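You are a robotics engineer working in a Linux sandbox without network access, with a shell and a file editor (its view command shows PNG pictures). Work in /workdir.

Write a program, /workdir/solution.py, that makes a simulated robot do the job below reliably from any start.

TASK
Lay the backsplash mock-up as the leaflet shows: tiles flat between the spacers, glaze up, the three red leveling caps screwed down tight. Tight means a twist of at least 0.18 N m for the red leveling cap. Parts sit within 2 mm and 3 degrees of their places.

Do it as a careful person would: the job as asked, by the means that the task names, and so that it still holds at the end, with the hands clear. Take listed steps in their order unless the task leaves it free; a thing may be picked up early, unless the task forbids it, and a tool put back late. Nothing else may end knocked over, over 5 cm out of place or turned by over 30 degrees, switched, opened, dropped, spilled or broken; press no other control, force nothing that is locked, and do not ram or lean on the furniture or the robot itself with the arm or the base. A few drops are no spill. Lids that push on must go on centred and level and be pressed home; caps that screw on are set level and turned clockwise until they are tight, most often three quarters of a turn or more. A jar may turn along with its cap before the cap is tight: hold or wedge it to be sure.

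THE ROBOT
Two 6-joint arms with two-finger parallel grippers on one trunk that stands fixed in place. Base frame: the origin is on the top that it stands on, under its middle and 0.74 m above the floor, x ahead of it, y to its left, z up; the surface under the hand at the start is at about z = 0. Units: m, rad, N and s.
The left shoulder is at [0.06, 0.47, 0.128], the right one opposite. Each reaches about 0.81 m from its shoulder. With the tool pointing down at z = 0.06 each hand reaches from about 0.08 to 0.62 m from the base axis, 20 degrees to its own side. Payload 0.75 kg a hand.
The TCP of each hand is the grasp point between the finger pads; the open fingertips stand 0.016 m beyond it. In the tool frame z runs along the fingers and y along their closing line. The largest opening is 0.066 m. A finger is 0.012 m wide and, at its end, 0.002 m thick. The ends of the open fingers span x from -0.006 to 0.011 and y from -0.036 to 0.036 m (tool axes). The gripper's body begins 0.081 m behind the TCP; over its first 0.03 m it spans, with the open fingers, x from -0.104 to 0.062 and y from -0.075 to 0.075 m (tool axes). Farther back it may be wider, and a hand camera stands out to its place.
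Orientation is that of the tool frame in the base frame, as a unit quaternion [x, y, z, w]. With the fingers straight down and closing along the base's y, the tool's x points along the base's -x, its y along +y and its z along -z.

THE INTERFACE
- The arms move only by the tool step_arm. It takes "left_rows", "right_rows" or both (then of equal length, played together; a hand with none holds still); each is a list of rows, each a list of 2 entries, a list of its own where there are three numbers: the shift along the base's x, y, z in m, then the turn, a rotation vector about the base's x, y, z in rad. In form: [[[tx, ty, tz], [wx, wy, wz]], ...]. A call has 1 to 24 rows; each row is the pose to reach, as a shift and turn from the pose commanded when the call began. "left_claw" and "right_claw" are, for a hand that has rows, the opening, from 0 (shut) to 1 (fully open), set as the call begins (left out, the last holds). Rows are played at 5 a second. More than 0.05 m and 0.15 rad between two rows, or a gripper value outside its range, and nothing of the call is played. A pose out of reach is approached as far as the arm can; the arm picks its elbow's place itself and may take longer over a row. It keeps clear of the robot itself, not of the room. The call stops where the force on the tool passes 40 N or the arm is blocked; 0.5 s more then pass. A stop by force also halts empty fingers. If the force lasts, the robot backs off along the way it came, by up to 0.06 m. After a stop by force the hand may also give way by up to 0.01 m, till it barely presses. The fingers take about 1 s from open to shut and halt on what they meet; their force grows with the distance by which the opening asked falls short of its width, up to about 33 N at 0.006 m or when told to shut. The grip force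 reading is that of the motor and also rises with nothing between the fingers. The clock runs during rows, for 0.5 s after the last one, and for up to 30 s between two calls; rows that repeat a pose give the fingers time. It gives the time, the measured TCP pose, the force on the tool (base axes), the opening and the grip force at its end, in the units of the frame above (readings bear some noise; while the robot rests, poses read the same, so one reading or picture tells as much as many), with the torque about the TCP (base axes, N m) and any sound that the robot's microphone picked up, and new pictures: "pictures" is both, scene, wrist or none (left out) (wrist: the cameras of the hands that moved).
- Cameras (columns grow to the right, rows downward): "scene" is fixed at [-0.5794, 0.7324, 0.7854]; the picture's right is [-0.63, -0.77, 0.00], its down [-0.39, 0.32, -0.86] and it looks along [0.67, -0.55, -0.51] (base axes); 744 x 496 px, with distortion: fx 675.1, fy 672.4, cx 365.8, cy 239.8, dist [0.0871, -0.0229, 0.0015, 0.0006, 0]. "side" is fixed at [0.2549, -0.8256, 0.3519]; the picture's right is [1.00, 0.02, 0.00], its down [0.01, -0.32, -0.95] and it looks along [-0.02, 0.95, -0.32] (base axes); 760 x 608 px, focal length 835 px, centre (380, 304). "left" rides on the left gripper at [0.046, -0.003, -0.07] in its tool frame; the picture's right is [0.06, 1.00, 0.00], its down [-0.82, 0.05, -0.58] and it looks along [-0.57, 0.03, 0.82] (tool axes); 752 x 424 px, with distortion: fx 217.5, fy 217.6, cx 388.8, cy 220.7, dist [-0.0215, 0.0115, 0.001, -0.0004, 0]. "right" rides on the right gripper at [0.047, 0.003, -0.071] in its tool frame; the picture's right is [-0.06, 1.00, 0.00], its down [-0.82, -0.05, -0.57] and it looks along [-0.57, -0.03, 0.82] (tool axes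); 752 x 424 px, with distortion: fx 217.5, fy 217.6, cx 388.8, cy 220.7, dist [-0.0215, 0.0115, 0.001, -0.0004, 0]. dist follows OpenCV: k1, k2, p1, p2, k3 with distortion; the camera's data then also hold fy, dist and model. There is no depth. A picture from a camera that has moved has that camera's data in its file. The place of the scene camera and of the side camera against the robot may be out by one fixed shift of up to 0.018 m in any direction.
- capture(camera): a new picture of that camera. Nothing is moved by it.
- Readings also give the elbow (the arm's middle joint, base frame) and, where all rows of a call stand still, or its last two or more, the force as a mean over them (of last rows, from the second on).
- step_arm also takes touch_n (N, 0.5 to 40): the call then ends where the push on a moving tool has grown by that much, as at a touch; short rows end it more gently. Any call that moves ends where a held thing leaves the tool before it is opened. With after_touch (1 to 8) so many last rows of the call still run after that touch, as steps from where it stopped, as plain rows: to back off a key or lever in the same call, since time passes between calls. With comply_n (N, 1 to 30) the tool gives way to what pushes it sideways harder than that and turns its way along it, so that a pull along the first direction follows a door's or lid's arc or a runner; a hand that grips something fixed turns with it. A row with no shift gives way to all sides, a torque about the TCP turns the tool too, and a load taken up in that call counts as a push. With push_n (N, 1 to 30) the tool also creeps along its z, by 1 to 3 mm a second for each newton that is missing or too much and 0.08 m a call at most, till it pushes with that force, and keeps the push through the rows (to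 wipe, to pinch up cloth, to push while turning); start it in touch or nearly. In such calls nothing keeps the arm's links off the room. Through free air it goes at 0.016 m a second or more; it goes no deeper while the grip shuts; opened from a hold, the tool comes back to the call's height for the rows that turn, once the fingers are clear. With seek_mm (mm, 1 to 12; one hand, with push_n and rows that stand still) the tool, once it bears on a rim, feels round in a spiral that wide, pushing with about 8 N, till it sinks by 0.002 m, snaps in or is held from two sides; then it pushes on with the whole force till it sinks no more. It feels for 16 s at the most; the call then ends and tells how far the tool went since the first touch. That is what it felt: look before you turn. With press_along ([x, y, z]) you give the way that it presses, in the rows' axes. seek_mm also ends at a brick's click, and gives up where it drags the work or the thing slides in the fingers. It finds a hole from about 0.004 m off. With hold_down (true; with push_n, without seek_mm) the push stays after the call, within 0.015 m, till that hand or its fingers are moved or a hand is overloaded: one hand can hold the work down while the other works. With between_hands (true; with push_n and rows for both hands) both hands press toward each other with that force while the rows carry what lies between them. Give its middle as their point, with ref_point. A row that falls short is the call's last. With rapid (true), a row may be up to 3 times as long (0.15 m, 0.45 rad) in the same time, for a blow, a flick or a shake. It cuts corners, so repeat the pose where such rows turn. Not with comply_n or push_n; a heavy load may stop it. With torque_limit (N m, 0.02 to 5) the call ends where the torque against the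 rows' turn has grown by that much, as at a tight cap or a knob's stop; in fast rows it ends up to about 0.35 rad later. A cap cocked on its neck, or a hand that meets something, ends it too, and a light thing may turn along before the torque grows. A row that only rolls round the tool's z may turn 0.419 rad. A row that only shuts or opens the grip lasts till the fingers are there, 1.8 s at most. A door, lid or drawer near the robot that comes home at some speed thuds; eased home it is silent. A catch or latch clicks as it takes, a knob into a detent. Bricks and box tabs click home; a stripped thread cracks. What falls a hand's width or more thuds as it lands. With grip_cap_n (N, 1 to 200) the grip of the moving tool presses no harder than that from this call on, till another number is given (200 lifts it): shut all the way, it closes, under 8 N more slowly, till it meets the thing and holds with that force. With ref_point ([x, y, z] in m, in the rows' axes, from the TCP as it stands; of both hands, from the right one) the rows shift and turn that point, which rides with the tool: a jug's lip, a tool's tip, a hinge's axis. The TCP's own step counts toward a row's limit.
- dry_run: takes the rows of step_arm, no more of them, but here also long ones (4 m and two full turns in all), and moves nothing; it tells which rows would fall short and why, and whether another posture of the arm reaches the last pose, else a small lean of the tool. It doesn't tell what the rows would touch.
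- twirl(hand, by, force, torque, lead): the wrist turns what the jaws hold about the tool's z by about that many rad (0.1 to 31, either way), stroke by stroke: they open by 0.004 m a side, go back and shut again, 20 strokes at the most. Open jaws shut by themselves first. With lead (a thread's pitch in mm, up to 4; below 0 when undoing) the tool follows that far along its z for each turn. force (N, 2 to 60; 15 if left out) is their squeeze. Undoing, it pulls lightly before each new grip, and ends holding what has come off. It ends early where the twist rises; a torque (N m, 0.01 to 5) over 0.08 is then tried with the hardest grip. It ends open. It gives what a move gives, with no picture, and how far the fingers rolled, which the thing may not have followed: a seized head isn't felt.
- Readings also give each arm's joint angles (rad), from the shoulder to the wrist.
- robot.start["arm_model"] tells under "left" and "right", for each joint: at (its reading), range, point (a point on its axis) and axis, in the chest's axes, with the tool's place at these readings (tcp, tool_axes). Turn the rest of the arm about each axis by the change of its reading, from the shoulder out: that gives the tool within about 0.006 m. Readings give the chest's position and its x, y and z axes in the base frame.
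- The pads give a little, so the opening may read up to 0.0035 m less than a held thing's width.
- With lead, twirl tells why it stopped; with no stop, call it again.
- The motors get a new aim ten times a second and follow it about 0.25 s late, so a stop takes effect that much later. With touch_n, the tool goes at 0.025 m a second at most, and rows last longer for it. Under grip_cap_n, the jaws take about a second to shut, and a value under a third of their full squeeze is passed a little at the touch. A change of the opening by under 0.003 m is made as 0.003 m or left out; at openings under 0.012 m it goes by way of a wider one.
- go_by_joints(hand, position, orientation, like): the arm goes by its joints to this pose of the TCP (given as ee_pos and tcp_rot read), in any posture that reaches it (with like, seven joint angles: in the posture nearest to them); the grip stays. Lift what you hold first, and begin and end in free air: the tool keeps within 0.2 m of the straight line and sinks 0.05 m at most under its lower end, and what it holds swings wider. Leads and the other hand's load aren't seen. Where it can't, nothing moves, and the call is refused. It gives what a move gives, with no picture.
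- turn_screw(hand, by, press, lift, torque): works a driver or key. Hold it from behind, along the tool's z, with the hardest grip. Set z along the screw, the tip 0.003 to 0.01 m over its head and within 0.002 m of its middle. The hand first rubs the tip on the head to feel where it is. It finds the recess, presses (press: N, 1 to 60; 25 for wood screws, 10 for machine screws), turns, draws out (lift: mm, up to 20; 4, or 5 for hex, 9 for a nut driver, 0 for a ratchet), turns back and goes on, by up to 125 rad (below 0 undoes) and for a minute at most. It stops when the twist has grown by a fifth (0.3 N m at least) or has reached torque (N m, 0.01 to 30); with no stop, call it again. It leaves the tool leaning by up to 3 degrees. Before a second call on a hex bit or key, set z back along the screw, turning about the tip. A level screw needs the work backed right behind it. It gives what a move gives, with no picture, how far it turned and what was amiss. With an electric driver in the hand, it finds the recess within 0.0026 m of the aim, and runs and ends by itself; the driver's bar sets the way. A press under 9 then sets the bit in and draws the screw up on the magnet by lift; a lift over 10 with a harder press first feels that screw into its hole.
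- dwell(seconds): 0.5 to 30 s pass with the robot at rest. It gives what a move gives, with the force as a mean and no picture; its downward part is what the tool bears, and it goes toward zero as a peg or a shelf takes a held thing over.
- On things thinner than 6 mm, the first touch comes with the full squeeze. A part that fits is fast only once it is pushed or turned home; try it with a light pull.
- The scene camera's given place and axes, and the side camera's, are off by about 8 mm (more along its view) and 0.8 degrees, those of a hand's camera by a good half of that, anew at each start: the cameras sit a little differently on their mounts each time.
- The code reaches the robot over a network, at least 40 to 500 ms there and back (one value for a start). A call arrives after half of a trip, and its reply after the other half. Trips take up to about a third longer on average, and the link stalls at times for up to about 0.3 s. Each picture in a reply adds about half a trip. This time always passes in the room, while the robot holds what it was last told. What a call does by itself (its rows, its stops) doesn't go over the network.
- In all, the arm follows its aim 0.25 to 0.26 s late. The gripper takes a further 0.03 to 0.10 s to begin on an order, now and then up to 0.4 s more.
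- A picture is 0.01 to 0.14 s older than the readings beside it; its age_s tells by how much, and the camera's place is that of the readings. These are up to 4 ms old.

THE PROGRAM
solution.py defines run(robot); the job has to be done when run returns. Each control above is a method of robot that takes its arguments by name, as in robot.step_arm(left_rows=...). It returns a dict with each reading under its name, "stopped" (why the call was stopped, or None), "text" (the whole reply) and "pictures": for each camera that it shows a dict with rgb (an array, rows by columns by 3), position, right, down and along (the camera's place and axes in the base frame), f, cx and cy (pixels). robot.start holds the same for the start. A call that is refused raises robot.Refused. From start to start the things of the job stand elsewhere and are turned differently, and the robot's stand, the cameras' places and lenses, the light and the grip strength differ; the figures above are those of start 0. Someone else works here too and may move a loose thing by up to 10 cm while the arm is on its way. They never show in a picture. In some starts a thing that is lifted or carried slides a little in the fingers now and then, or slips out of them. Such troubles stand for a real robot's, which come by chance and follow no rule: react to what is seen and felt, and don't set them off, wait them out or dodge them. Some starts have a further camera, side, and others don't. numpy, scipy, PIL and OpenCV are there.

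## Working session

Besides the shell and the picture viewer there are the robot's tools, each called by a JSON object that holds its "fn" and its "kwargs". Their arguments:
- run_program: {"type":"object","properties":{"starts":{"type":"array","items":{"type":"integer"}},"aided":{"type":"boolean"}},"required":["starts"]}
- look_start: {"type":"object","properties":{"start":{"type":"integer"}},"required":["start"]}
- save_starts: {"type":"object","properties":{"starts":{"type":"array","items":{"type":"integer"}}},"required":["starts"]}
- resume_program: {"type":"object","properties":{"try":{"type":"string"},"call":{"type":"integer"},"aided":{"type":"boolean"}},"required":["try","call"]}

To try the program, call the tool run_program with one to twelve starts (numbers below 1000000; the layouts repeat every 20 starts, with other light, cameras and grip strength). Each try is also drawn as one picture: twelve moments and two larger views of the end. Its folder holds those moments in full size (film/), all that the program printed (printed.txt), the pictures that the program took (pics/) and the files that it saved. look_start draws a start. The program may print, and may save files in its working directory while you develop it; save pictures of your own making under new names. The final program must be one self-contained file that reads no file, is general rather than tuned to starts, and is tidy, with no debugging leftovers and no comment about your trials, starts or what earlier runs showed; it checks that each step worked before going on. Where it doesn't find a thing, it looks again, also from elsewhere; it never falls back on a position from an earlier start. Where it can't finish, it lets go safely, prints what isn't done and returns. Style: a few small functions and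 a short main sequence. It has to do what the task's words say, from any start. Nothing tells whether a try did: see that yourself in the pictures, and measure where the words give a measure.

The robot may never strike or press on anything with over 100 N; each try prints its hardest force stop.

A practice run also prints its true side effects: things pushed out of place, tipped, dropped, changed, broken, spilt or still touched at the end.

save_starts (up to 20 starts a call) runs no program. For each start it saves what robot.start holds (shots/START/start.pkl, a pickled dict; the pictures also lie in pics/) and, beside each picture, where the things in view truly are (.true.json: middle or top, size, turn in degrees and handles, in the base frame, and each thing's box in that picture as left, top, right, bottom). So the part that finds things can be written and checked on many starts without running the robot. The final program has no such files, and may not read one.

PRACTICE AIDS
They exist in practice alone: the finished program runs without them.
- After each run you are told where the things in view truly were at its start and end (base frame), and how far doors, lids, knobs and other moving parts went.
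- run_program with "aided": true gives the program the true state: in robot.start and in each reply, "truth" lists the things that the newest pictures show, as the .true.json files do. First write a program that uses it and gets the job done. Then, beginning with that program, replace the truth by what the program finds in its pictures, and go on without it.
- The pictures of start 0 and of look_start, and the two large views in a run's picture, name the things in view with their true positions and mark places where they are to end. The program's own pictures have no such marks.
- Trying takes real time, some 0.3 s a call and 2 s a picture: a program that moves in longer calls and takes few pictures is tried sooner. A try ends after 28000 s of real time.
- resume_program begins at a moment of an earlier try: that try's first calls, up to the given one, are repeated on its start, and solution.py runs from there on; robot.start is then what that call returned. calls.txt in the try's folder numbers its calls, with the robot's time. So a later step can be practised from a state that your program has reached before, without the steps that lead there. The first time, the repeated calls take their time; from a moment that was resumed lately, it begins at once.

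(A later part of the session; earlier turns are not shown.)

```bash
cd /workdir && cat dev/p3.py
```

```text
# ---------------------------------------------------------------- choosing grips and places

# A held part: its kind, its pose in the tool's frame, and where it was taken.
Load = namedtuple("Load", "kind hold origin")
CARRY_Z = 88  # the height of a carried part's bottom


def grip_on(kind):
    """The tool's pose in a part's frame. Long tiles are held off their middle, clear of the straps."""
    along, depth = (0, 16) if kind is CAP else (3.7, 7) if kind is HALF else (-22, 7)
    return flat(along, 0, TIP - depth) @ DOWN


def turns_of(kind):
    """The turns that leave a part looking the same."""
    count = 12 if kind is CAP else 4 if kind is HALF else 2
    return [flat(yaw=2 * np.pi * i / count) for i in range(count)]


def top_points(kind, frame, step=4):
    """Points all over the top of a part."""
    points = grid(*(np.linspace(-size / 2, size / 2, size // step + 1) for size in (kind.length, kind.width)), [0])
    return moved(frame, points[norm(points, axis=1) < 14] if kind is CAP else points)


def obstacles(board, laid, others=()):
    """Points on top of the straps, the board's rim, the laid parts and other things, in the base frame."""
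    straps = [(x + dx, y, STRAP_TOP) for x, y in STRAPS for dx in (-4.5, 0, 4.5)]
    outline = np.vstack([np.linspace(start, end, 60) for start, end, _, _ in sides(OUTLINE, 0, 0)])
    parts = [(kind, board @ frame) for kind, frame in laid] + list(others)
    return np.vstack([moved(board, straps), moved(board, outline)] + [top_points(kind, frame) for kind, frame in parts])


def clearance(tool, opening, points):
    """How far the fingers stay from those of the points that are above their tips."""
    x, y, z = moved(inv(tool), points).T
    up = TIP - z
    beside = np.maximum(-1 - 0.38 * up - x, x - 8.5 - 0.2 * up)
    outside = abs(y) - opening / 2 - 2.5 - 0.45 * up
    return np.min(np.maximum(beside, outside)[up > -0.5], initial=99)


def awkwardness(hand, tool, opening=FULL_OPENING, points=np.zeros((0, 3))):
    """A cost for a tool pose; from 100 on the hand cannot use it."""
    stretch, roll = hand.stretch(above(tool, 25)), abs(hand.roll(tool))
    room = clearance(tool, opening, points)
    farthest = moved(tool, [(-104, 75, -90), (-104, -75, -90)])[:, 0].max()
    lowest = moved(tool, [(-104, 0, -81), (62, 0, -81), (0, 75, -81), (0, -75, -81)])[:, 2].min()
    return (100 * (stretch > FULL_STRETCH or roll > 160 * DEG or room < 1 or lowest < 25)
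            + max(0, stretch - 500) / 5 + roll + 3 * np.clip(8 - room, 0, 8) + np.clip(farthest - 470, 0, 80) / 3
            + max(0, 70 - lowest) / 2 + 40 * abs(tool[2, 1]))


def best_turn(hand, kind, frame, opening=FULL_OPENING, points=np.zeros((0, 3))):
    """The turn of a part that suits the hand best, and its cost."""
    costs = [awkwardness(hand, frame @ turn @ grip_on(kind), opening, points) for turn in turns_of(kind)]
    return turns_of(kind)[int(np.argmin(costs))], min(costs)


def grasp(hand, kind, frame, points):
    """A part's pose, turned to suit the hand, and the tool's pose in it; None where the fingers have no room.

    Across a slope the tool keeps uphill, so that the lower finger stays off the ground.
    """
    for shallower in (0, 3.5, 5):
        turn, cost = best_turn(hand, kind, above(frame, shallower), FULL_OPENING, points)
        if cost < 100:
            uphill = np.clip(14 * (frame @ turn)[2, 1], -5.5, 5.5) * leans(frame)
            return frame @ turn, flat(0, uphill, shallower) @ grip_on(kind)
    return None


def resting_height(kind, spot, laid):
    """The height at which a part lies level and steady at a spot of the field, or None."""
    spans = [np.arange(-size / 2 - 3, size / 2 + 3.1, 1.5) for size in (kind.length, kind.width)]
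    points = moved(spot, grid(*spans, [0]))
    supports = [(box, RIM) for box in SPACERS + TRIM] + [((x, y, 10, 7), 99) for x, y in STRAPS]
    supports += [((*frame[:2, 3], other.length / 2, other.width / 2), frame[2, 3]) for other, frame in laid]
    heights = np.max([height * (abs(points[:, :2] - box[:2]) <= box[2:]).all(1) for box, height in supports], 0)
    local = moved(inv(spot), points)[:, :2]
    under = (abs(local) < (kind.length / 2 - 3, kind.width / 2 - 3)).all(1)
    if kind is CAP:
        under = norm(local, axis=1) < 16
    bearing = local[under & (heights == heights.max())].astype(np.float32)
    steady = len(bearing) > 2 and cv2.pointPolygonTest(cv2.convexHull(bearing), (0, 0), True) > 8
    return heights.max() if steady and heights.max() <= WHITE.height else None


def relay_spot(hands, kind, laid):
    """A place on the board, in its frame, where one hand can leave a part for the other."""
    points, choices = [obstacles(hand.board, laid) for hand in hands], []
    spots = [flat(*spot) for spot in grid(range(-96, 97, 8), range(-68, 69, 8), [10 + kind.height], (0, np.pi / 2))]
    for spot in sorted(spots, key=lambda spot: max(hand.stretch(hand.board @ spot @ DOWN) for hand in hands)):
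        height = resting_height(kind, spot, laid) if len(choices) < 12 else None
        if height is not None:
            spot[2, 3] = height + kind.height
            cost = max(best_turn(hand, kind, hand.board @ spot, FULL_OPENING + 6, tops)[1]
                       for hand, tops in zip(hands, points))
            choices += [(cost, spot)] * int(cost < 100)
    if not choices:
        raise Trouble(f"there is no place to pass the {kind.name} from hand to hand")
    return min(choices, key=lambda choice: choice[0])[1]


# ---------------------------------------------------------------- finding things

def has_colour(view, kind, frame):
    """Whether the face of a part at this pose has the part's colour; a white one outshines what is around it."""
    colours, free = view.sample(view.project(frame, 0.8 * top_points(kind, np.eye(4))[None]))
    if free.mean() < 0.5:
        return False
    red, green, blue = colours[free > 0].T
    if kind is not WHITE:
        return np.mean(red > 1.4 * green) > 0.5 if kind is CAP else np.mean(green > 1.15 * red) > 0.3
    bright_sides = 0
    for start, end, outward, _ in sides((0, 0, kind.length / 2, kind.width / 2), 0, 0):
        bands = np.linspace(start, end, 12)[1:-1] + np.outer((-6, 10), outward)[:, None]
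        inner, outer = view.sample(view.project(frame, bands))[0][..., 2]
        bright_sides += np.mean(inner > 1.15 * outer) > 0.5
    around = view.rgb[view.free > 0] + 10
    wood = np.percentile(around[:, 0] / around[:, 2], 75)
    neutral = np.mean(green > 1.15 * red) < 0.15 and np.median((red + 10) / (blue + 10)) < 0.87 * wood
    return bright_sides >= 3 and neutral


def in_line(view, point, frames):
    """Whether the line of sight to a point passes close to one of the frames."""
    eye = view.camera[:3, 3]
    return any(norm(np.cross(point - eye, frame[:3, 3] - eye)) < 16 * norm(frame[:3, 3] - eye) for frame in frames)


def parts_in(view, kind, around, z, known):
    """The parts of a kind that a picture shows at about a height, apart from those in line with known ones."""
    top, found = z + kind.height, []
    for guess in (search_caps(view, around, top) if kind is CAP else search_tiles(view, kind, around, top))[:8]:
        if not in_line(view, guess[:3, 3], known + found):
            frame, hits, share, _ = fit_part([view], kind, guess, spread(1.5, 3, 4, 6))
            if share > 0.8 and hits > 30 and abs(frame[2, 3] - top) < 14 and has_colour(view, kind, frame):
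                found.append(frame)
    return distinct(found)


def leaning_tiles_in(view, kind, around, known):
    """The tiles of a kind that a picture shows at any slant, apart from those in line with known ones."""
    found = []
    for point in search_patches(view, kind, around)[:10]:
        frame, hits, share, _ = fit_leaning(view, kind, point)
        clear = share > 0.8 and hits > kind.length + kind.width / 2 and frame[2, 3] < 70
        if clear and not in_line(view, frame[:3, 3], known + found) and has_colour(view, kind, frame):
            found.append(frame)
    return found


def shows_straps(view, board):
    """Whether yellow straps, or red caps, stand where a pose of the board has them: this tells its way round."""
    around = grid(range(-3, 4), range(-3, 4), [STRAP_TOP - 8])
    colours, free = view.sample(view.project(board, np.array([around + (x, y, 0) for x, y in STRAPS])))
    warm = (colours[..., 0] + 10 > 1.4 * (colours[..., 2] + 10)) & (free > 0)
    return warm.any(1).sum() >= 2


def find_board(hand, laid):
    """Look for the board from above it, from one place after another."""
    hand.rise(140)
    side, hand.sighting = np.sign(hand.shoulder[1]), None
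    for x, y, z, yaw in ((260, 20, 230, 0), (310, 50, 220, 0), (200, 0, 240, 0), (300, 90, 230, -1.3)):
        hand.travel(flat(x, side * y, z, side * yaw) @ DOWN, 48)
        if hand.mount is hand.nominal_mount and not hand.calibrate():
            continue
        view = hand.look()
        rough = search_board(view, (320, 0))
        fits = [fit_board(view, guess, laid, hand.carried(), spread(4, 3, 8, 12))
                for guess in (rough, rough @ flat(0, 2 * OUTLINE[1], 0, np.pi))]
        sound = [frame for frame, hits, share, _ in fits if share > 0.5 and hits > 250 and shows_straps(view, frame)]
        if len(sound) == 1:
            return hand.note_board(view, sound[0])
    raise Trouble("the board is not to be seen")


def survey(hands, laid):
    """Let each hand find the board, and look at it once more from farther to its side."""
    for hand in hands[::-1]:
        make_way(hands, hand)
        find_board(hand, laid)
        hand.travel(flat(y=100 * np.sign(hand.shoulder[1])) @ hand.pose, 48)
        check_board(hand, hand.look(), laid, [])


def is_over_board(hand, frame):
    return (abs((inv(hand.board) @ frame)[:2, 3] - OUTLINE[:2]) < OUTLINE[2:]).all()


def find_parts(hands, setter, kind, laid, board_first):
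    """Look from one place after another for loose parts; yields the hand, the part's pose and the things near it."""
    home, away = hands if kind.length > HALF.length else hands[::-1]
    carrier = [(home, x, y) for x, y in ((280, 295), (350, 260), (210, 330), (300, 400))]
    board = [(setter, 270, 50), (home, 240, 150), (hands[setter is hands[0]], 270, 50)]
    for hand, x, y in (board + carrier if board_first else carrier + board) + [(away, 240, 150), (away, 280, 280)]:
        make_way(hands, hand)
        around = (x + 50, y * np.sign(hand.shoulder[1]))
        hand.rise(140)
        hand.travel(flat(x, around[1], 230) @ DOWN, 48)
        view = hand.look()
        known = [hand.board @ frame for other, frame in laid if other.colour is kind.colour]
        for z in (BED_Z + 6, 5) if y < 200 else (14, BED_Z + 6, 2):
            found = parts_in(view, kind, around, z, known)
            for frame in sorted(found, key=lambda frame: abs(frame[1, 3])):
                if is_over_board(hand, frame) == (z > BED_Z) and (y > 200 or abs(frame[1, 3]) < 220):
                    others = [(other, near) for other in (HALF, CAP) if kind in (HALF, CAP) and other is not kind
                              for near in parts_in(view, other, around, z, [])]
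                    yield hand, frame, others + [(kind, near) for near in found if near is not frame]
        for frame in leaning_tiles_in(view, kind, around, known) if kind is not CAP else []:
            lowest = BED_Z - 8 if is_over_board(hand, frame) else -15
            say('leaning found', six(frame))
            if frame[2, 3] > lowest and frame[0, 3] < 480 and (y > 200 or abs(frame[1, 3]) < 220):
                yield hand, frame, []


def make_way(hands, worker):
    """Get the other hand out of the middle."""
    for hand in hands:
        if hand is not worker and abs(hand.pose[1, 3]) < 280:
            hand.park()


def holds(hand):
    """Whether the opening fits the part that the hand should hold."""
    return hand.load and ((20 < hand.opening < 31) if hand.load.kind is CAP else (44 < hand.opening < 51))


def check_hold(hand, view):
    """Measure how the part sits in the fingers; it may have slid or swung between them."""
    kind, hold, origin = hand.load
    if not holds(hand):
        raise Trouble(f"the {kind.name} is not in the fingers")
    near, far = (fit_part([view], kind, hand.pose @ hold, doubt, True, True) for doubt in (
        np.array([2 * DEG, 3 * DEG, 1.5 * DEG, 2, 0.7, 1.5]), np.array([2 * DEG, 8 * DEG, 1.5 * DEG, 5, 0.7, 3])))
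    best = far if far.hits > 1.25 * near.hits else near
    if best.share < 0.4:
        raise Trouble(f"the {kind.name} has slipped in the fingers")
    hand.load = Load(kind, inv(hand.pose) @ best.frame, origin)
    say('hold', six(inv(hand.load.hold @ grip_on(kind))), hand.opening, 'FAR' * (best is far))


def check_board(hand, view, laid, others):
    """Measure the board's pose again; tells whether it still is about where it was."""
    best = fit_board(view, hand.board, laid, others, spread(1.5, 1.5, 4, 4))
    if best.share < 0.8:
        wide = fit_board(view, hand.board, laid, others, spread(2, 3, 10, 5))
        best = wide if wide.hits > 1.03 * best.hits else best
    if best.share > 0.5 and best.hits > 35 and norm((best.frame - hand.board)[:2, 3]) < 25:
        hand.note_board(view, best.frame)
        return True
    return False


# ---------------------------------------------------------------- handling parts

def look_at_part(hand, kind, frame, grip, height):
    """The fit of a part, seen from a height over its grip. A tile that fits the guess badly may be leaning."""
    far = height > 50
    hand.reach(frame @ above(grip, height), 4 if far else 2)
    if kind is CAP and far:
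        hand.renew_aim()
    view = hand.look()
    best = fit_part([view], kind, frame, spread(2, 2, 6, 4) if far else spread(1.5, 1.5, 2, 2))
    if best.share < 0.85 and far and kind is not CAP:
        leaning = fit_leaning(view, kind, frame[:3, 3])
        say('leaning', six(leaning.frame), leaning.hits, leaning.share, 'plain', best.hits, best.share)
        return leaning if leaning.hits > 1.15 * best.hits else best
    return best


def close_on(hand, kind, frame, grip):
    """Lower the fingers and shut them if they get down beside the part; tells whether they hold it, and it alone."""
    hand.settle(frame @ above(grip, 10), 2)
    hand.settle(frame @ grip)
    hold = inv(hand.pose) @ frame
    tips = moved(inv(hold), FINGERTIP)
    say('miss', tips - moved(grip_on(kind), FINGERTIP))
    if tips[2] < moved(grip_on(kind), FINGERTIP)[2] + 5.5 and norm((tips - moved(grip, FINGERTIP))[:2]) < 5:
        hold[1, 3] = 0
        hand.load = Load(kind, hold, frame)
        hand.jaws(0)
        say('shut', hand.opening)
    return holds(hand)


def lift(hand):
    """Raise the gripped part a little, check it, and bring it level at the carrying height."""
    hand.rise(hand.pose[2, 3] + 14)
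    check_hold(hand, hand.look())
    kind, hold, origin = hand.load
    hand.rise(CARRY_Z + kind.height + hold[2, 3])
    if hand.state["stopped"] or not holds(hand):
< truncated lines 298-397 >
...ent=True)
        say('free', six(best.frame), '%.2f' % best.share, 'tight', six(seated.frame), '%.2f' % seated.share)
        if seated.hits > 0.88 * best.hits and abs(seated.frame[:2, 3]).max() < 1.4:
            best = seated
    say('misfit', six(best.frame), '%.2f' % best.share)
    return best.frame if best.share > 0.55 else None


# ---------------------------------------------------------------- laying tiles

def landing(kind, slot):
    """Where a tile is let go: off its slot to the open sides, so that it can be pushed home against the spacers."""
    x, y = slot[:2, 3]
    off = (3 * np.sign(x), 3 * np.sign(y)) if kind is WHITE else (7 * np.sign(x), -2.5) if kind is HALF else (0, 0)
    return flat(*off, RIM + (2 if y > 0 else 3.5)) @ slot


def thread_between_straps(hand, place, laid):
    """The accent tile barely fits between its straps: lower it askew beside one, straighten it and slide it in."""
    askew = flat(5, -2.1, 0, 6 * DEG) @ place
    hover(hand, askew, STRAP_TOP + 7, laid)
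    lower(hand, above(askew, STRAP_TOP + 4), 0.9)
    lower(hand, above(askew, 26), 1.5, 2)
    for straighter in (flat(4.5, -0.7, 26, 2 * DEG), flat(4.5, 0.4, 26, -0.6 * DEG)):
        hand.nudge(gap(tool_for(hand, straighter @ place), hand.pose))
        say('thread', six(held_place(hand)))
    for attempt in range(3):
        slide = np.r_[hand.board[:3, :3] @ ((0.3, 0, 18) - held_place(hand)[:3, 3] * (1, 0, 1)), 0, 0, 0]
        hand.nudge(slide, pace=4)
        say('slid', six(held_place(hand)))
        if held_place(hand)[0, 3] < 2.3 or attempt == 2:
            return
        hand.nudge(np.r_[0.7 * hand.board[:3, 1], 0, 0, -0.4 * DEG] - slide)
        say('back', six(held_place(hand)))


def set_tile(hand, slot, laid):
    """Leave the held tile on the spacers of its slot."""
    kind = hand.load.kind
    place = landing(kind, slot)
    turn = best_turn(hand, kind, hand.board @ slot, 56, obstacles(hand.board, []))[0]
    if kind is ACCENT:
        thread_between_straps(hand, slot @ turn, laid)
    else:
        hover(hand, place @ turn, STRAP_TOP + 6 if slot[1, 3] <= 0 else 20, laid)
        lower(hand, above(place @ turn, 8), 1.5)
        lower(hand, place @ turn)
    release(hand)


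def push_in(hand, edge, outward, overhang, turn):
    """Sweep the shut fingertips in over a point of a slot's edge, just above the laid tiles."""
    half = 3 + 3.5 * abs(turn[:3, 0] @ outward)
    tips = [flat(*(edge + outward * (half + out))) @ turn for out in (overhang + 4.5, overhang - 0.5, -3)]
    start, middle, end = (hand.leaned(hand.board @ tip @ flat(*FINGERTIP) @ DOWN) for tip in tips)
    hand.reach(above(start, 25), 4)
    hand.settle(above(start, 8), 2)
    hand.settle(start, 1.0)
    for station in (middle, end):
        say('push', moved(inv(hand.board), moved(hand.pose, FINGERTIP)) - edge)
        if gap(station, hand.pose)[2] < 4:
            hand.nudge(gap(station, hand.pose), pace=2)
    say('pushed', moved(inv(hand.board), moved(hand.pose, FINGERTIP)) - edge)
    hand.nudge(gap(above(middle, 5), hand.pose))
    hand.rise(hand.pose[2, 3] + 22)


def push_home(hand, kind, slot, turn, error):
    """Push a tile into its slot from each side on which it stands over or is raised.

    A leading corner that is turned toward the label catches on a strap. So such a tile is squared
    first, and a push along the row is made off the middle, where it turns that corner away.
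    """
    off = error[:2, 3] + 25 * error[2, :2]
    skew = wrap(yaw_of(error), np.pi / 2) * kind.length / 2
    dipped = error[2, 3] < RIM - 1
    swing = dipped * (abs(off[0]) > abs(off[1])) * np.sign(off[0]) * skew
    askew = abs(skew) > 1.5 or swing > 0.5
    off[1] += swing
    hand.jaws(0)
    for axis in (0, 1) if kind is WHITE and not askew else (1, 0):
        if abs(off[axis]) > min(1.5, 0.9 * abs(off).max()) or axis and askew:
            outward, along = np.eye(3)[axis] * np.sign(off[axis]), np.eye(3)[1 - axis] * (kind.length, kind.width, 0)
            middle = slot[:3, 3] + outward * (kind.length, kind.width, 0) / 2 + (0, 0, 1.9 if dipped else 2.6)
            shares = (0.3 * askew * np.sign(skew * off[1]), 0.24, -0.24) if axis else (-0.33, 0)
            point = max((middle + share * along for share in shares),
                        key=lambda point: min(20, *norm(point[:2] - STRAPS, axis=1)))
            push_in(hand, point, outward, abs(error[axis, 3]) + axis * abs(skew), turn)


def look_at_tile(hand, kind, slot, turn, laid):
    """Two pictures of a tile at its slot: from across it (the field's side, if the wrist allows) and along it."""
    over = above(hand.board @ slot @ turn, 45)
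    along = over @ grip_on(kind)
    across = min((over @ flat(yaw=yaw) @ grip_on(HALF) for yaw in (-np.pi / 2, np.pi / 2)),
                 key=lambda tool: (abs(hand.roll(tool)) > 150 * DEG, norm((tool @ hand.mount - hand.board)[:2, 3])))
    hand.jaws(FULL_OPENING)
    views = []
    for tool in (across, along):
        hand.rise(along[2, 3])
        hand.reach(tool, 8)
        views.append(look_at_slot(hand, kind, slot, laid))
    return views


def feels_flat(hand, kind, slot, turn):
    """Whether the shut fingertips meet a tile at the laid height, toward two opposite corners that have no strap."""
    corner, heights = 0.3 * np.array([kind.length * (-1 if slot[0, 3] > 0 else 1), kind.width]), []
    hand.jaws(0)
    for spot in (corner, -corner):
        tool = hand.leaned(hand.board @ slot @ flat(*spot) @ turn @ flat(*FINGERTIP) @ DOWN)
        hand.reach(above(tool, 30), 4)
        hand.settle(above(tool, 9), 2)
        hand.settle(above(tool, -4), 1.5, 2)
        heights.append((hand.pose - tool)[2, 3])
        hand.rise(tool[2, 3] + 30)
    say('felt', np.array(heights))
    hand.jaws(FULL_OPENING)
    return -1.5 < min(heights) and max(heights) < 3.3


def seat_tile(hand, kind, slot, laid):
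    """Push a tile home till it lies flat in its slot; tells whether it was there.

    Glare can hide a white tile's edges, so where the pictures leave doubt, the fingertips decide.
    """
    turn = best_turn(hand, kind, hand.board @ slot, 56, obstacles(hand.board, []))[0]
    for pushes in range(5):
        error = misfit(kind, look_at_tile(hand, kind, slot, turn, laid))
        if error is None:
            return feels_flat(hand, kind, slot, turn)
        if error[2, 3] < 1.5 and abs(error[:2, 3]).max() < 1.4 and abs(wrap(yaw_of(error), np.pi / 2)) < 1.5 * DEG:
            return True
        if pushes > 1 and feels_flat(hand, kind, slot, turn):
            return True
        push_home(hand, kind, slot, turn, error)
    raise Trouble(f"the {kind.name} does not settle between its spacers")


# ---------------------------------------------------------------- screwing caps on

STROKE = 150 * DEG  # the wrist's roll to either side
LEAD = 3.0
THREAD_START = 9.0  # a cap's height over the tiles where it meets the thread
TIGHT = 0.33  # N m as read: the 0.18 asked for, and a margin for the wrist's friction


def tighten(hand):
    """Twist the cap on in small steps; tells the highest steady twist that it bore."""
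    highest, width = 0, hand.opening
    for _ in range(24):
        hand.spin(np.clip((TIGHT + 0.04 - hand.twist) / 5, 0.015, 0.06), 0.04)
        highest = max(highest, hand.twist)
        say('twist %.2f' % hand.twist, hand.opening, 'roll %.1f' % (hand.roll(hand.pose) / DEG))
        if highest >= TIGHT or hand.opening < width - 1:
            break
    return highest


def wound_back(hand, slot):
    """A cap's slot, turned so that the wrist has a whole stroke before it."""
    return slot @ flat(yaw=STROKE - hand.roll(hand.board @ slot @ grip_on(CAP)))


def set_cap(hand, slot, laid):
    """Set the held cap over its strap and start it on the thread."""
    place = wound_back(hand, slot)
    hover(hand, place, STRAP_TOP + 8, laid)
    lower(hand, above(place, STRAP_TOP + 3 - WHITE.height), 0.9)
    hand.nudge(gap(tool_for(hand, above(place, THREAD_START + 1)), hand.pose))
    hand.spin(2 * STROKE, 0.25, LEAD, torque_limit=0.22, push_n=3)
    say('started', six(inv(hand.board @ slot) @ hand.pose @ inv(grip_on(CAP))), 'twist %.2f' % hand.twist, hand.opening)
    hand.load = None
    hand.jaws(FULL_OPENING)
    hand.spin(hand.roll(hand.pose) - STROKE, 0.4)


def screw_down(hand, kind, slot, laid):
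    """Turn a cap down, stroke by stroke, till it is tight on the tiles; tells whether it was there."""
    place, twist, resists = wound_back(hand, slot), 0, False
    if norm(gap(hand.board @ place @ grip_on(CAP), hand.pose)[:3]) > 30:
        hand.reach(hand.board @ above(place, 60) @ grip_on(CAP), 3)
        hand.renew_aim()
    for _ in range(12):
        error = misfit(kind, [look_at_slot(hand, kind, slot, laid)])
        if error is None:
            return False
        height = error[2, 3]
        if twist >= TIGHT and height < 2.5:
            return True
        if hand.pose[2, 3] > BED_Z + slot[2, 3] + 25:
            hand.reach(hand.board @ above(place, height + 20) @ grip_on(CAP))
        hand.settle(hand.board @ above(place, height) @ grip_on(CAP))
        hand.jaws(0)
        if resists and height < 2.5:
            twist = tighten(hand)
        else:
            push = {"push_n": 3} if height > THREAD_START - 1 else {}
            resists = hand.spin(2 * STROKE, 0.25 if height > 4 else 0.12, LEAD, torque_limit=0.22, **push)
        say('turned', six(inv(hand.board @ slot) @ hand.pose @ inv(grip_on(CAP))), 'twist %.2f' % hand.twist, hand.opening)
        hand.jaws(FULL_OPENING)
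        if twist >= TIGHT:
            hand.rise(hand.pose[2, 3] + 40)
        else:
            hand.spin(hand.roll(hand.pose) - STROKE, 0.4)
    raise Trouble("the leveling cap does not get tight")


# ---------------------------------------------------------------- the job

# The leaflet's steps: the white row far from the label, the green row, the white row at the label, the caps.
STEPS = [[(WHITE, flat(x, 51, 10)) for x in (-51, 51)],
         [(ACCENT, flat(0, 0, 10))],
         [(HALF, flat(x, 0, 10)) for x in (-76.5, 76.5)],
         [(WHITE, flat(x, -51, 10)) for x in (-51, 51)],
         [(CAP, flat(x, y, 10 + CAP.height)) for x, y in STRAPS]]
PARTS = sum(STEPS, [])
ATTEMPTS = 6


def effort(hand, slot):
    """How far a hand has to stretch to bring a part to a slot."""
    return hand.stretch(above(hand.board @ slot @ DOWN, 20))


def pull_board(hand, distance):
    """Pull the board toward the robot, with the open fingertips behind its near trim."""
    spots = [flat(yaw=quarter * np.pi / 2) @ flat(-62 if quarter % 2 else -88, 0, TIP + 1.5) for quarter in range(4)]
    tool = min(spots, key=lambda spot: (hand.board @ spot)[0, 3]) @ DOWN
    for height in (70, 20):
        hand.reach(hand.board @ above(tool, height), 3)
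        if not check_board(hand, hand.look(), [], []):
            return
    hand.settle(hand.board @ tool)
    start, back = hand.pose[0, 3], np.r_[-1.0, 0, 0, 0, 0, 0]
    for pulled in range(6, 85, 6):
        if hand.play([3 * back, 6 * back]):
            return
        come = start - hand.pose[0, 3]
        if come > distance + 4:
            break
    hand.nudge(back * (come - pulled))


def bring_within_reach(hands):
    """Where a slot lies beyond both arms, draw the board some three centimetres nearer."""
    first = hands[0].board
    for _ in range(3):
        farthest = max(min(effort(hand, slot) for hand in hands) for _, slot in PARTS)
        come = norm((hands[0].board - first)[:2, 3])
        say('farthest', farthest, 'come', come)
        if farthest < FULL_STRETCH or come > 22:
            return
        pull_board(hands[0], 30 - come)
        survey(hands, [])


def put_back(hand):
    """Return a held part to where it was taken, and get the hand clear."""
    if hand.load:
        hand.jaws(0)
    if holds(hand):
        origin = hand.load.origin @ inv(hand.load.hold)
        hand.rise(CARRY_Z + hand.load.kind.height + 10)
        hand.reach(above(origin, 70), 4, 30)
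        hand.settle(above(origin, 10), 2)
        hand.settle(above(origin, 1), 1.5, 3)
    hand.load = None
    hand.jaws(min(FULL_OPENING, hand.opening + 8))
    hand.rise(120)
    hand.jaws(FULL_OPENING)


def is_at(kind, frame, place):
    """Whether a part lies near enough to a place to be pushed or screwed home from there."""
    off = inv(place) @ frame
    askew = abs(wrap(yaw_of(off), 2 * np.pi / len(turns_of(kind))))
    return norm(off[:2, 3]) < 12 and (kind is CAP or askew < 6 * DEG) and not leans(off)


def bring(hands, kind, slot, laid, board_first):
    """Fetch a part and leave it at its slot; tells the hand that is to finish the step."""
    best, met = min(hands, key=lambda hand: effort(hand, slot)), []
    for hand, frame, others in find_parts(hands, best, kind, laid, board_first):
        if is_at(kind, frame, hand.board @ slot):
            return best
        if pick(hand, kind, frame, obstacles(hand.board, laid, others), met):
            if effort(hand, slot) > max(EASY_STRETCH, effort(best, slot) + 8):
                hand = pass_on(hands, hand, laid)
            (set_cap if kind is CAP else set_tile)(hand, slot, laid)
            return hand
    raise Trouble(f"no loose {kind.name} is to be seen within reach")


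def install(hands, kind, slot, laid):
    """Fit a part at its slot. After a mishap, put down what is held, look round and take the step up again."""
    hand, reason = None, f"the {kind.name} does not stay at its place"
    for attempt in range(ATTEMPTS):
        try:
            if attempt:
                for each in hands:
                    put_back(each)
                survey(hands, laid)
            hand = hand or bring(hands, kind, slot, laid, attempt % 3 > 0)
            make_way(hands, hand)
            if (screw_down if kind is CAP else seat_tile)(hand, kind, slot, laid):
                return laid.append((kind, slot))
            hand = None
        except (Trouble, hands[0].robot.Refused) as trouble:
            say("TROUBLE", trouble)
            reason = trouble
    raise Trouble(reason)


def run(robot):
    """Fit the parts in the leaflet's order; within a step, first the slot that is farthest from the parts' side."""
    hands, laid = [Hand(robot, "left"), Hand(robot, "right")], []
    try:
        survey(hands, laid)
        bring_within_reach(hands)
        for step in STEPS:
            source = hands[step[0][0].length <= HALF.length]
            for kind, slot in sorted(step, key=lambda part: -effort(source, part[1])):
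                say('=====', kind.name, slot[:2, 3], np.array([effort(hand, slot) for hand in hands]))
                install(hands, kind, slot, laid)
    except (Trouble, robot.Refused) as trouble:
        print("Not done:", ", ".join(kind.name for kind, _ in PARTS[len(laid):]), "-", trouble)
    for hand in hands:
        with contextlib.suppress(Trouble, robot.Refused):
            put_back(hand)
            hand.park()
```

```bash
cd /workdir && sed -n 285,402p dev/p3.py
```

```text
        hand.load = Load(kind, hold, frame)
        hand.jaws(0)
        say('shut', hand.opening)
    return holds(hand)


def lift(hand):
    """Raise the gripped part a little, check it, and bring it level at the carrying height."""
    hand.rise(hand.pose[2, 3] + 14)
    check_hold(hand, hand.look())
    kind, hold, origin = hand.load
    hand.rise(CARRY_Z + kind.height + hold[2, 3])
    if hand.state["stopped"] or not holds(hand):
        raise Trouble(f"the {kind.name} does not come up with the hand")
    if leans(origin):
        hand.reach(flat(*origin[:2, 3], CARRY_Z + kind.height, yaw_of(origin)) @ inv(hold), 6)


def pick(hand, kind, frame, points, met):
    """Take a part off its place; tells whether that worked. Points at which the fingers meet something go into met."""
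    for _ in range(7):
        choice = grasp(hand, kind, frame, np.vstack([points, *met]))
        if not choice:
            break
        guess, grip = choice
        say('pick', hand.side, kind.name, grip[2, 3] - grip_on(kind)[2, 3])
        frame, _, share, _ = look_at_part(hand, kind, guess, grip, 95 if leans(guess) else 70)
        if share > 0.6 and norm(gap(frame, guess) * WEIGHT) < 20:
            frame, _, share, _ = look_at_part(hand, kind, frame, grip, 22)
            if share > 0.6 and close_on(hand, kind, frame, grip):
                lift(hand)
                return True
            met.append(moved(hand.pose, FINGERTIP + np.outer((-0.5, 0.5), (0, FULL_OPENING, 0))))
            hand.load = None
            hand.jaws(FULL_OPENING)
            hand.reach(frame @ above(grip, 70), 8)
        if share < 0.6:
            break
    hand.rise(130)
    return False


def tool_for(hand, place):
    """The tool pose that puts the held part at a place given in the board's frame."""
    return hand.board @ place @ inv(hand.load.hold)


def held_place(hand):
    """Where the held part is, in the board's frame."""
    return inv(hand.board) @ hand.pose @ hand.load.hold


def hover(hand, place, low, laid):
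    """Bring the held part over a place and down till its bottom is so low over the bed, looking twice."""
    for bottom in (CARRY_Z - BED_Z, low):
        raised = above(place, bottom + hand.load.kind.height - place[2, 3])
        hand.reach(tool_for(hand, raised), 2 if bottom == low else 4, 30)
        view = hand.look()
        check_hold(hand, view)
        if not check_board(hand, view, laid, hand.carried()):
            raise Trouble("the board is not where it was")


def lower(hand, place, within=1.0, tries=6):
    """Bring the held part to a place, which has to be free."""
    miss = hand.settle(tool_for(hand, place), within, tries)
    say('lower', miss, six(held_place(hand)))
    if miss > 4:
        raise Trouble(f"the {hand.load.kind.name} does not get down to its place")


def release(hand):
    """Let go with little room to the sides, and open fully only above the straps."""
    hand.jaws(min(FULL_OPENING, hand.opening + 8))
    hand.load = None
    hand.rise(hand.pose[2, 3] + 38)
    hand.jaws(FULL_OPENING)


def pass_on(hands, giver, laid):
    """Leave the held part on the board and take it up with the other hand."""
    kind, taker = giver.load.kind, hands[giver is hands[0]]
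    spot = relay_spot(hands, kind, laid)
    say('relay', six(spot))
    place = spot @ best_turn(giver, kind, giver.board @ spot, FULL_OPENING, obstacles(giver.board, laid))[0]
    hover(giver, place, spot[2, 3] - kind.height + 12, laid)
    lower(giver, above(place, 2), 1.3)
    release(giver)
    giver.park()
    turn = best_turn(taker, kind, taker.board @ spot, FULL_OPENING, obstacles(taker.board, laid))[0]
    taker.reach(above(taker.board @ spot @ turn @ grip_on(kind), 75), 4)
    check_board(taker, taker.look(), laid, [(kind, taker.board @ spot)])
    if not pick(taker, kind, taker.board @ spot, obstacles(taker.board, laid), []):
        raise Trouble(f"the {kind.name} cannot be taken over")
    return taker


def look_at_slot(hand, kind, slot, laid):
    """A picture of a part at its slot, with the camera's pose in the slot's frame."""
    view = hand.look()
    if not check_board(hand, view, laid, [(kind, hand.board @ slot)]):
        raise Trouble("the board is not where it was")
    view.camera = inv(hand.board @ slot) @ view.camera
    truth_on_board(view, kind.name[-4:], slot)
    return view


def misfit(kind, views):
    """A part's pose in the frame of its slot, or None if it is not there."""
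    doubt = spread(1, 1, 1, 4) if kind is CAP else spread(4, 1.5, 2.5, 2)
    best = best_of(fit_part(views, kind, flat(z=up), doubt, lenient=True) for up in (0, 4))
    if kind is not CAP:
        seated = fit_part(views, kind, flat(), spread(0.05, 0.5, 0.5, 0.15), lenient=True)
        say('free', six(best.frame), '%.2f' % best.share, 'tight', six(seated.frame), '%.2f' % seated.share)
        if seated.hits > 0.88 * best.hits and abs(seated.frame[:2, 3]).max() < 1.4:
            best = seated
    say('misfit', six(best.frame), '%.2f' % best.share)
    return best.frame if best.share > 0.55 else None
```

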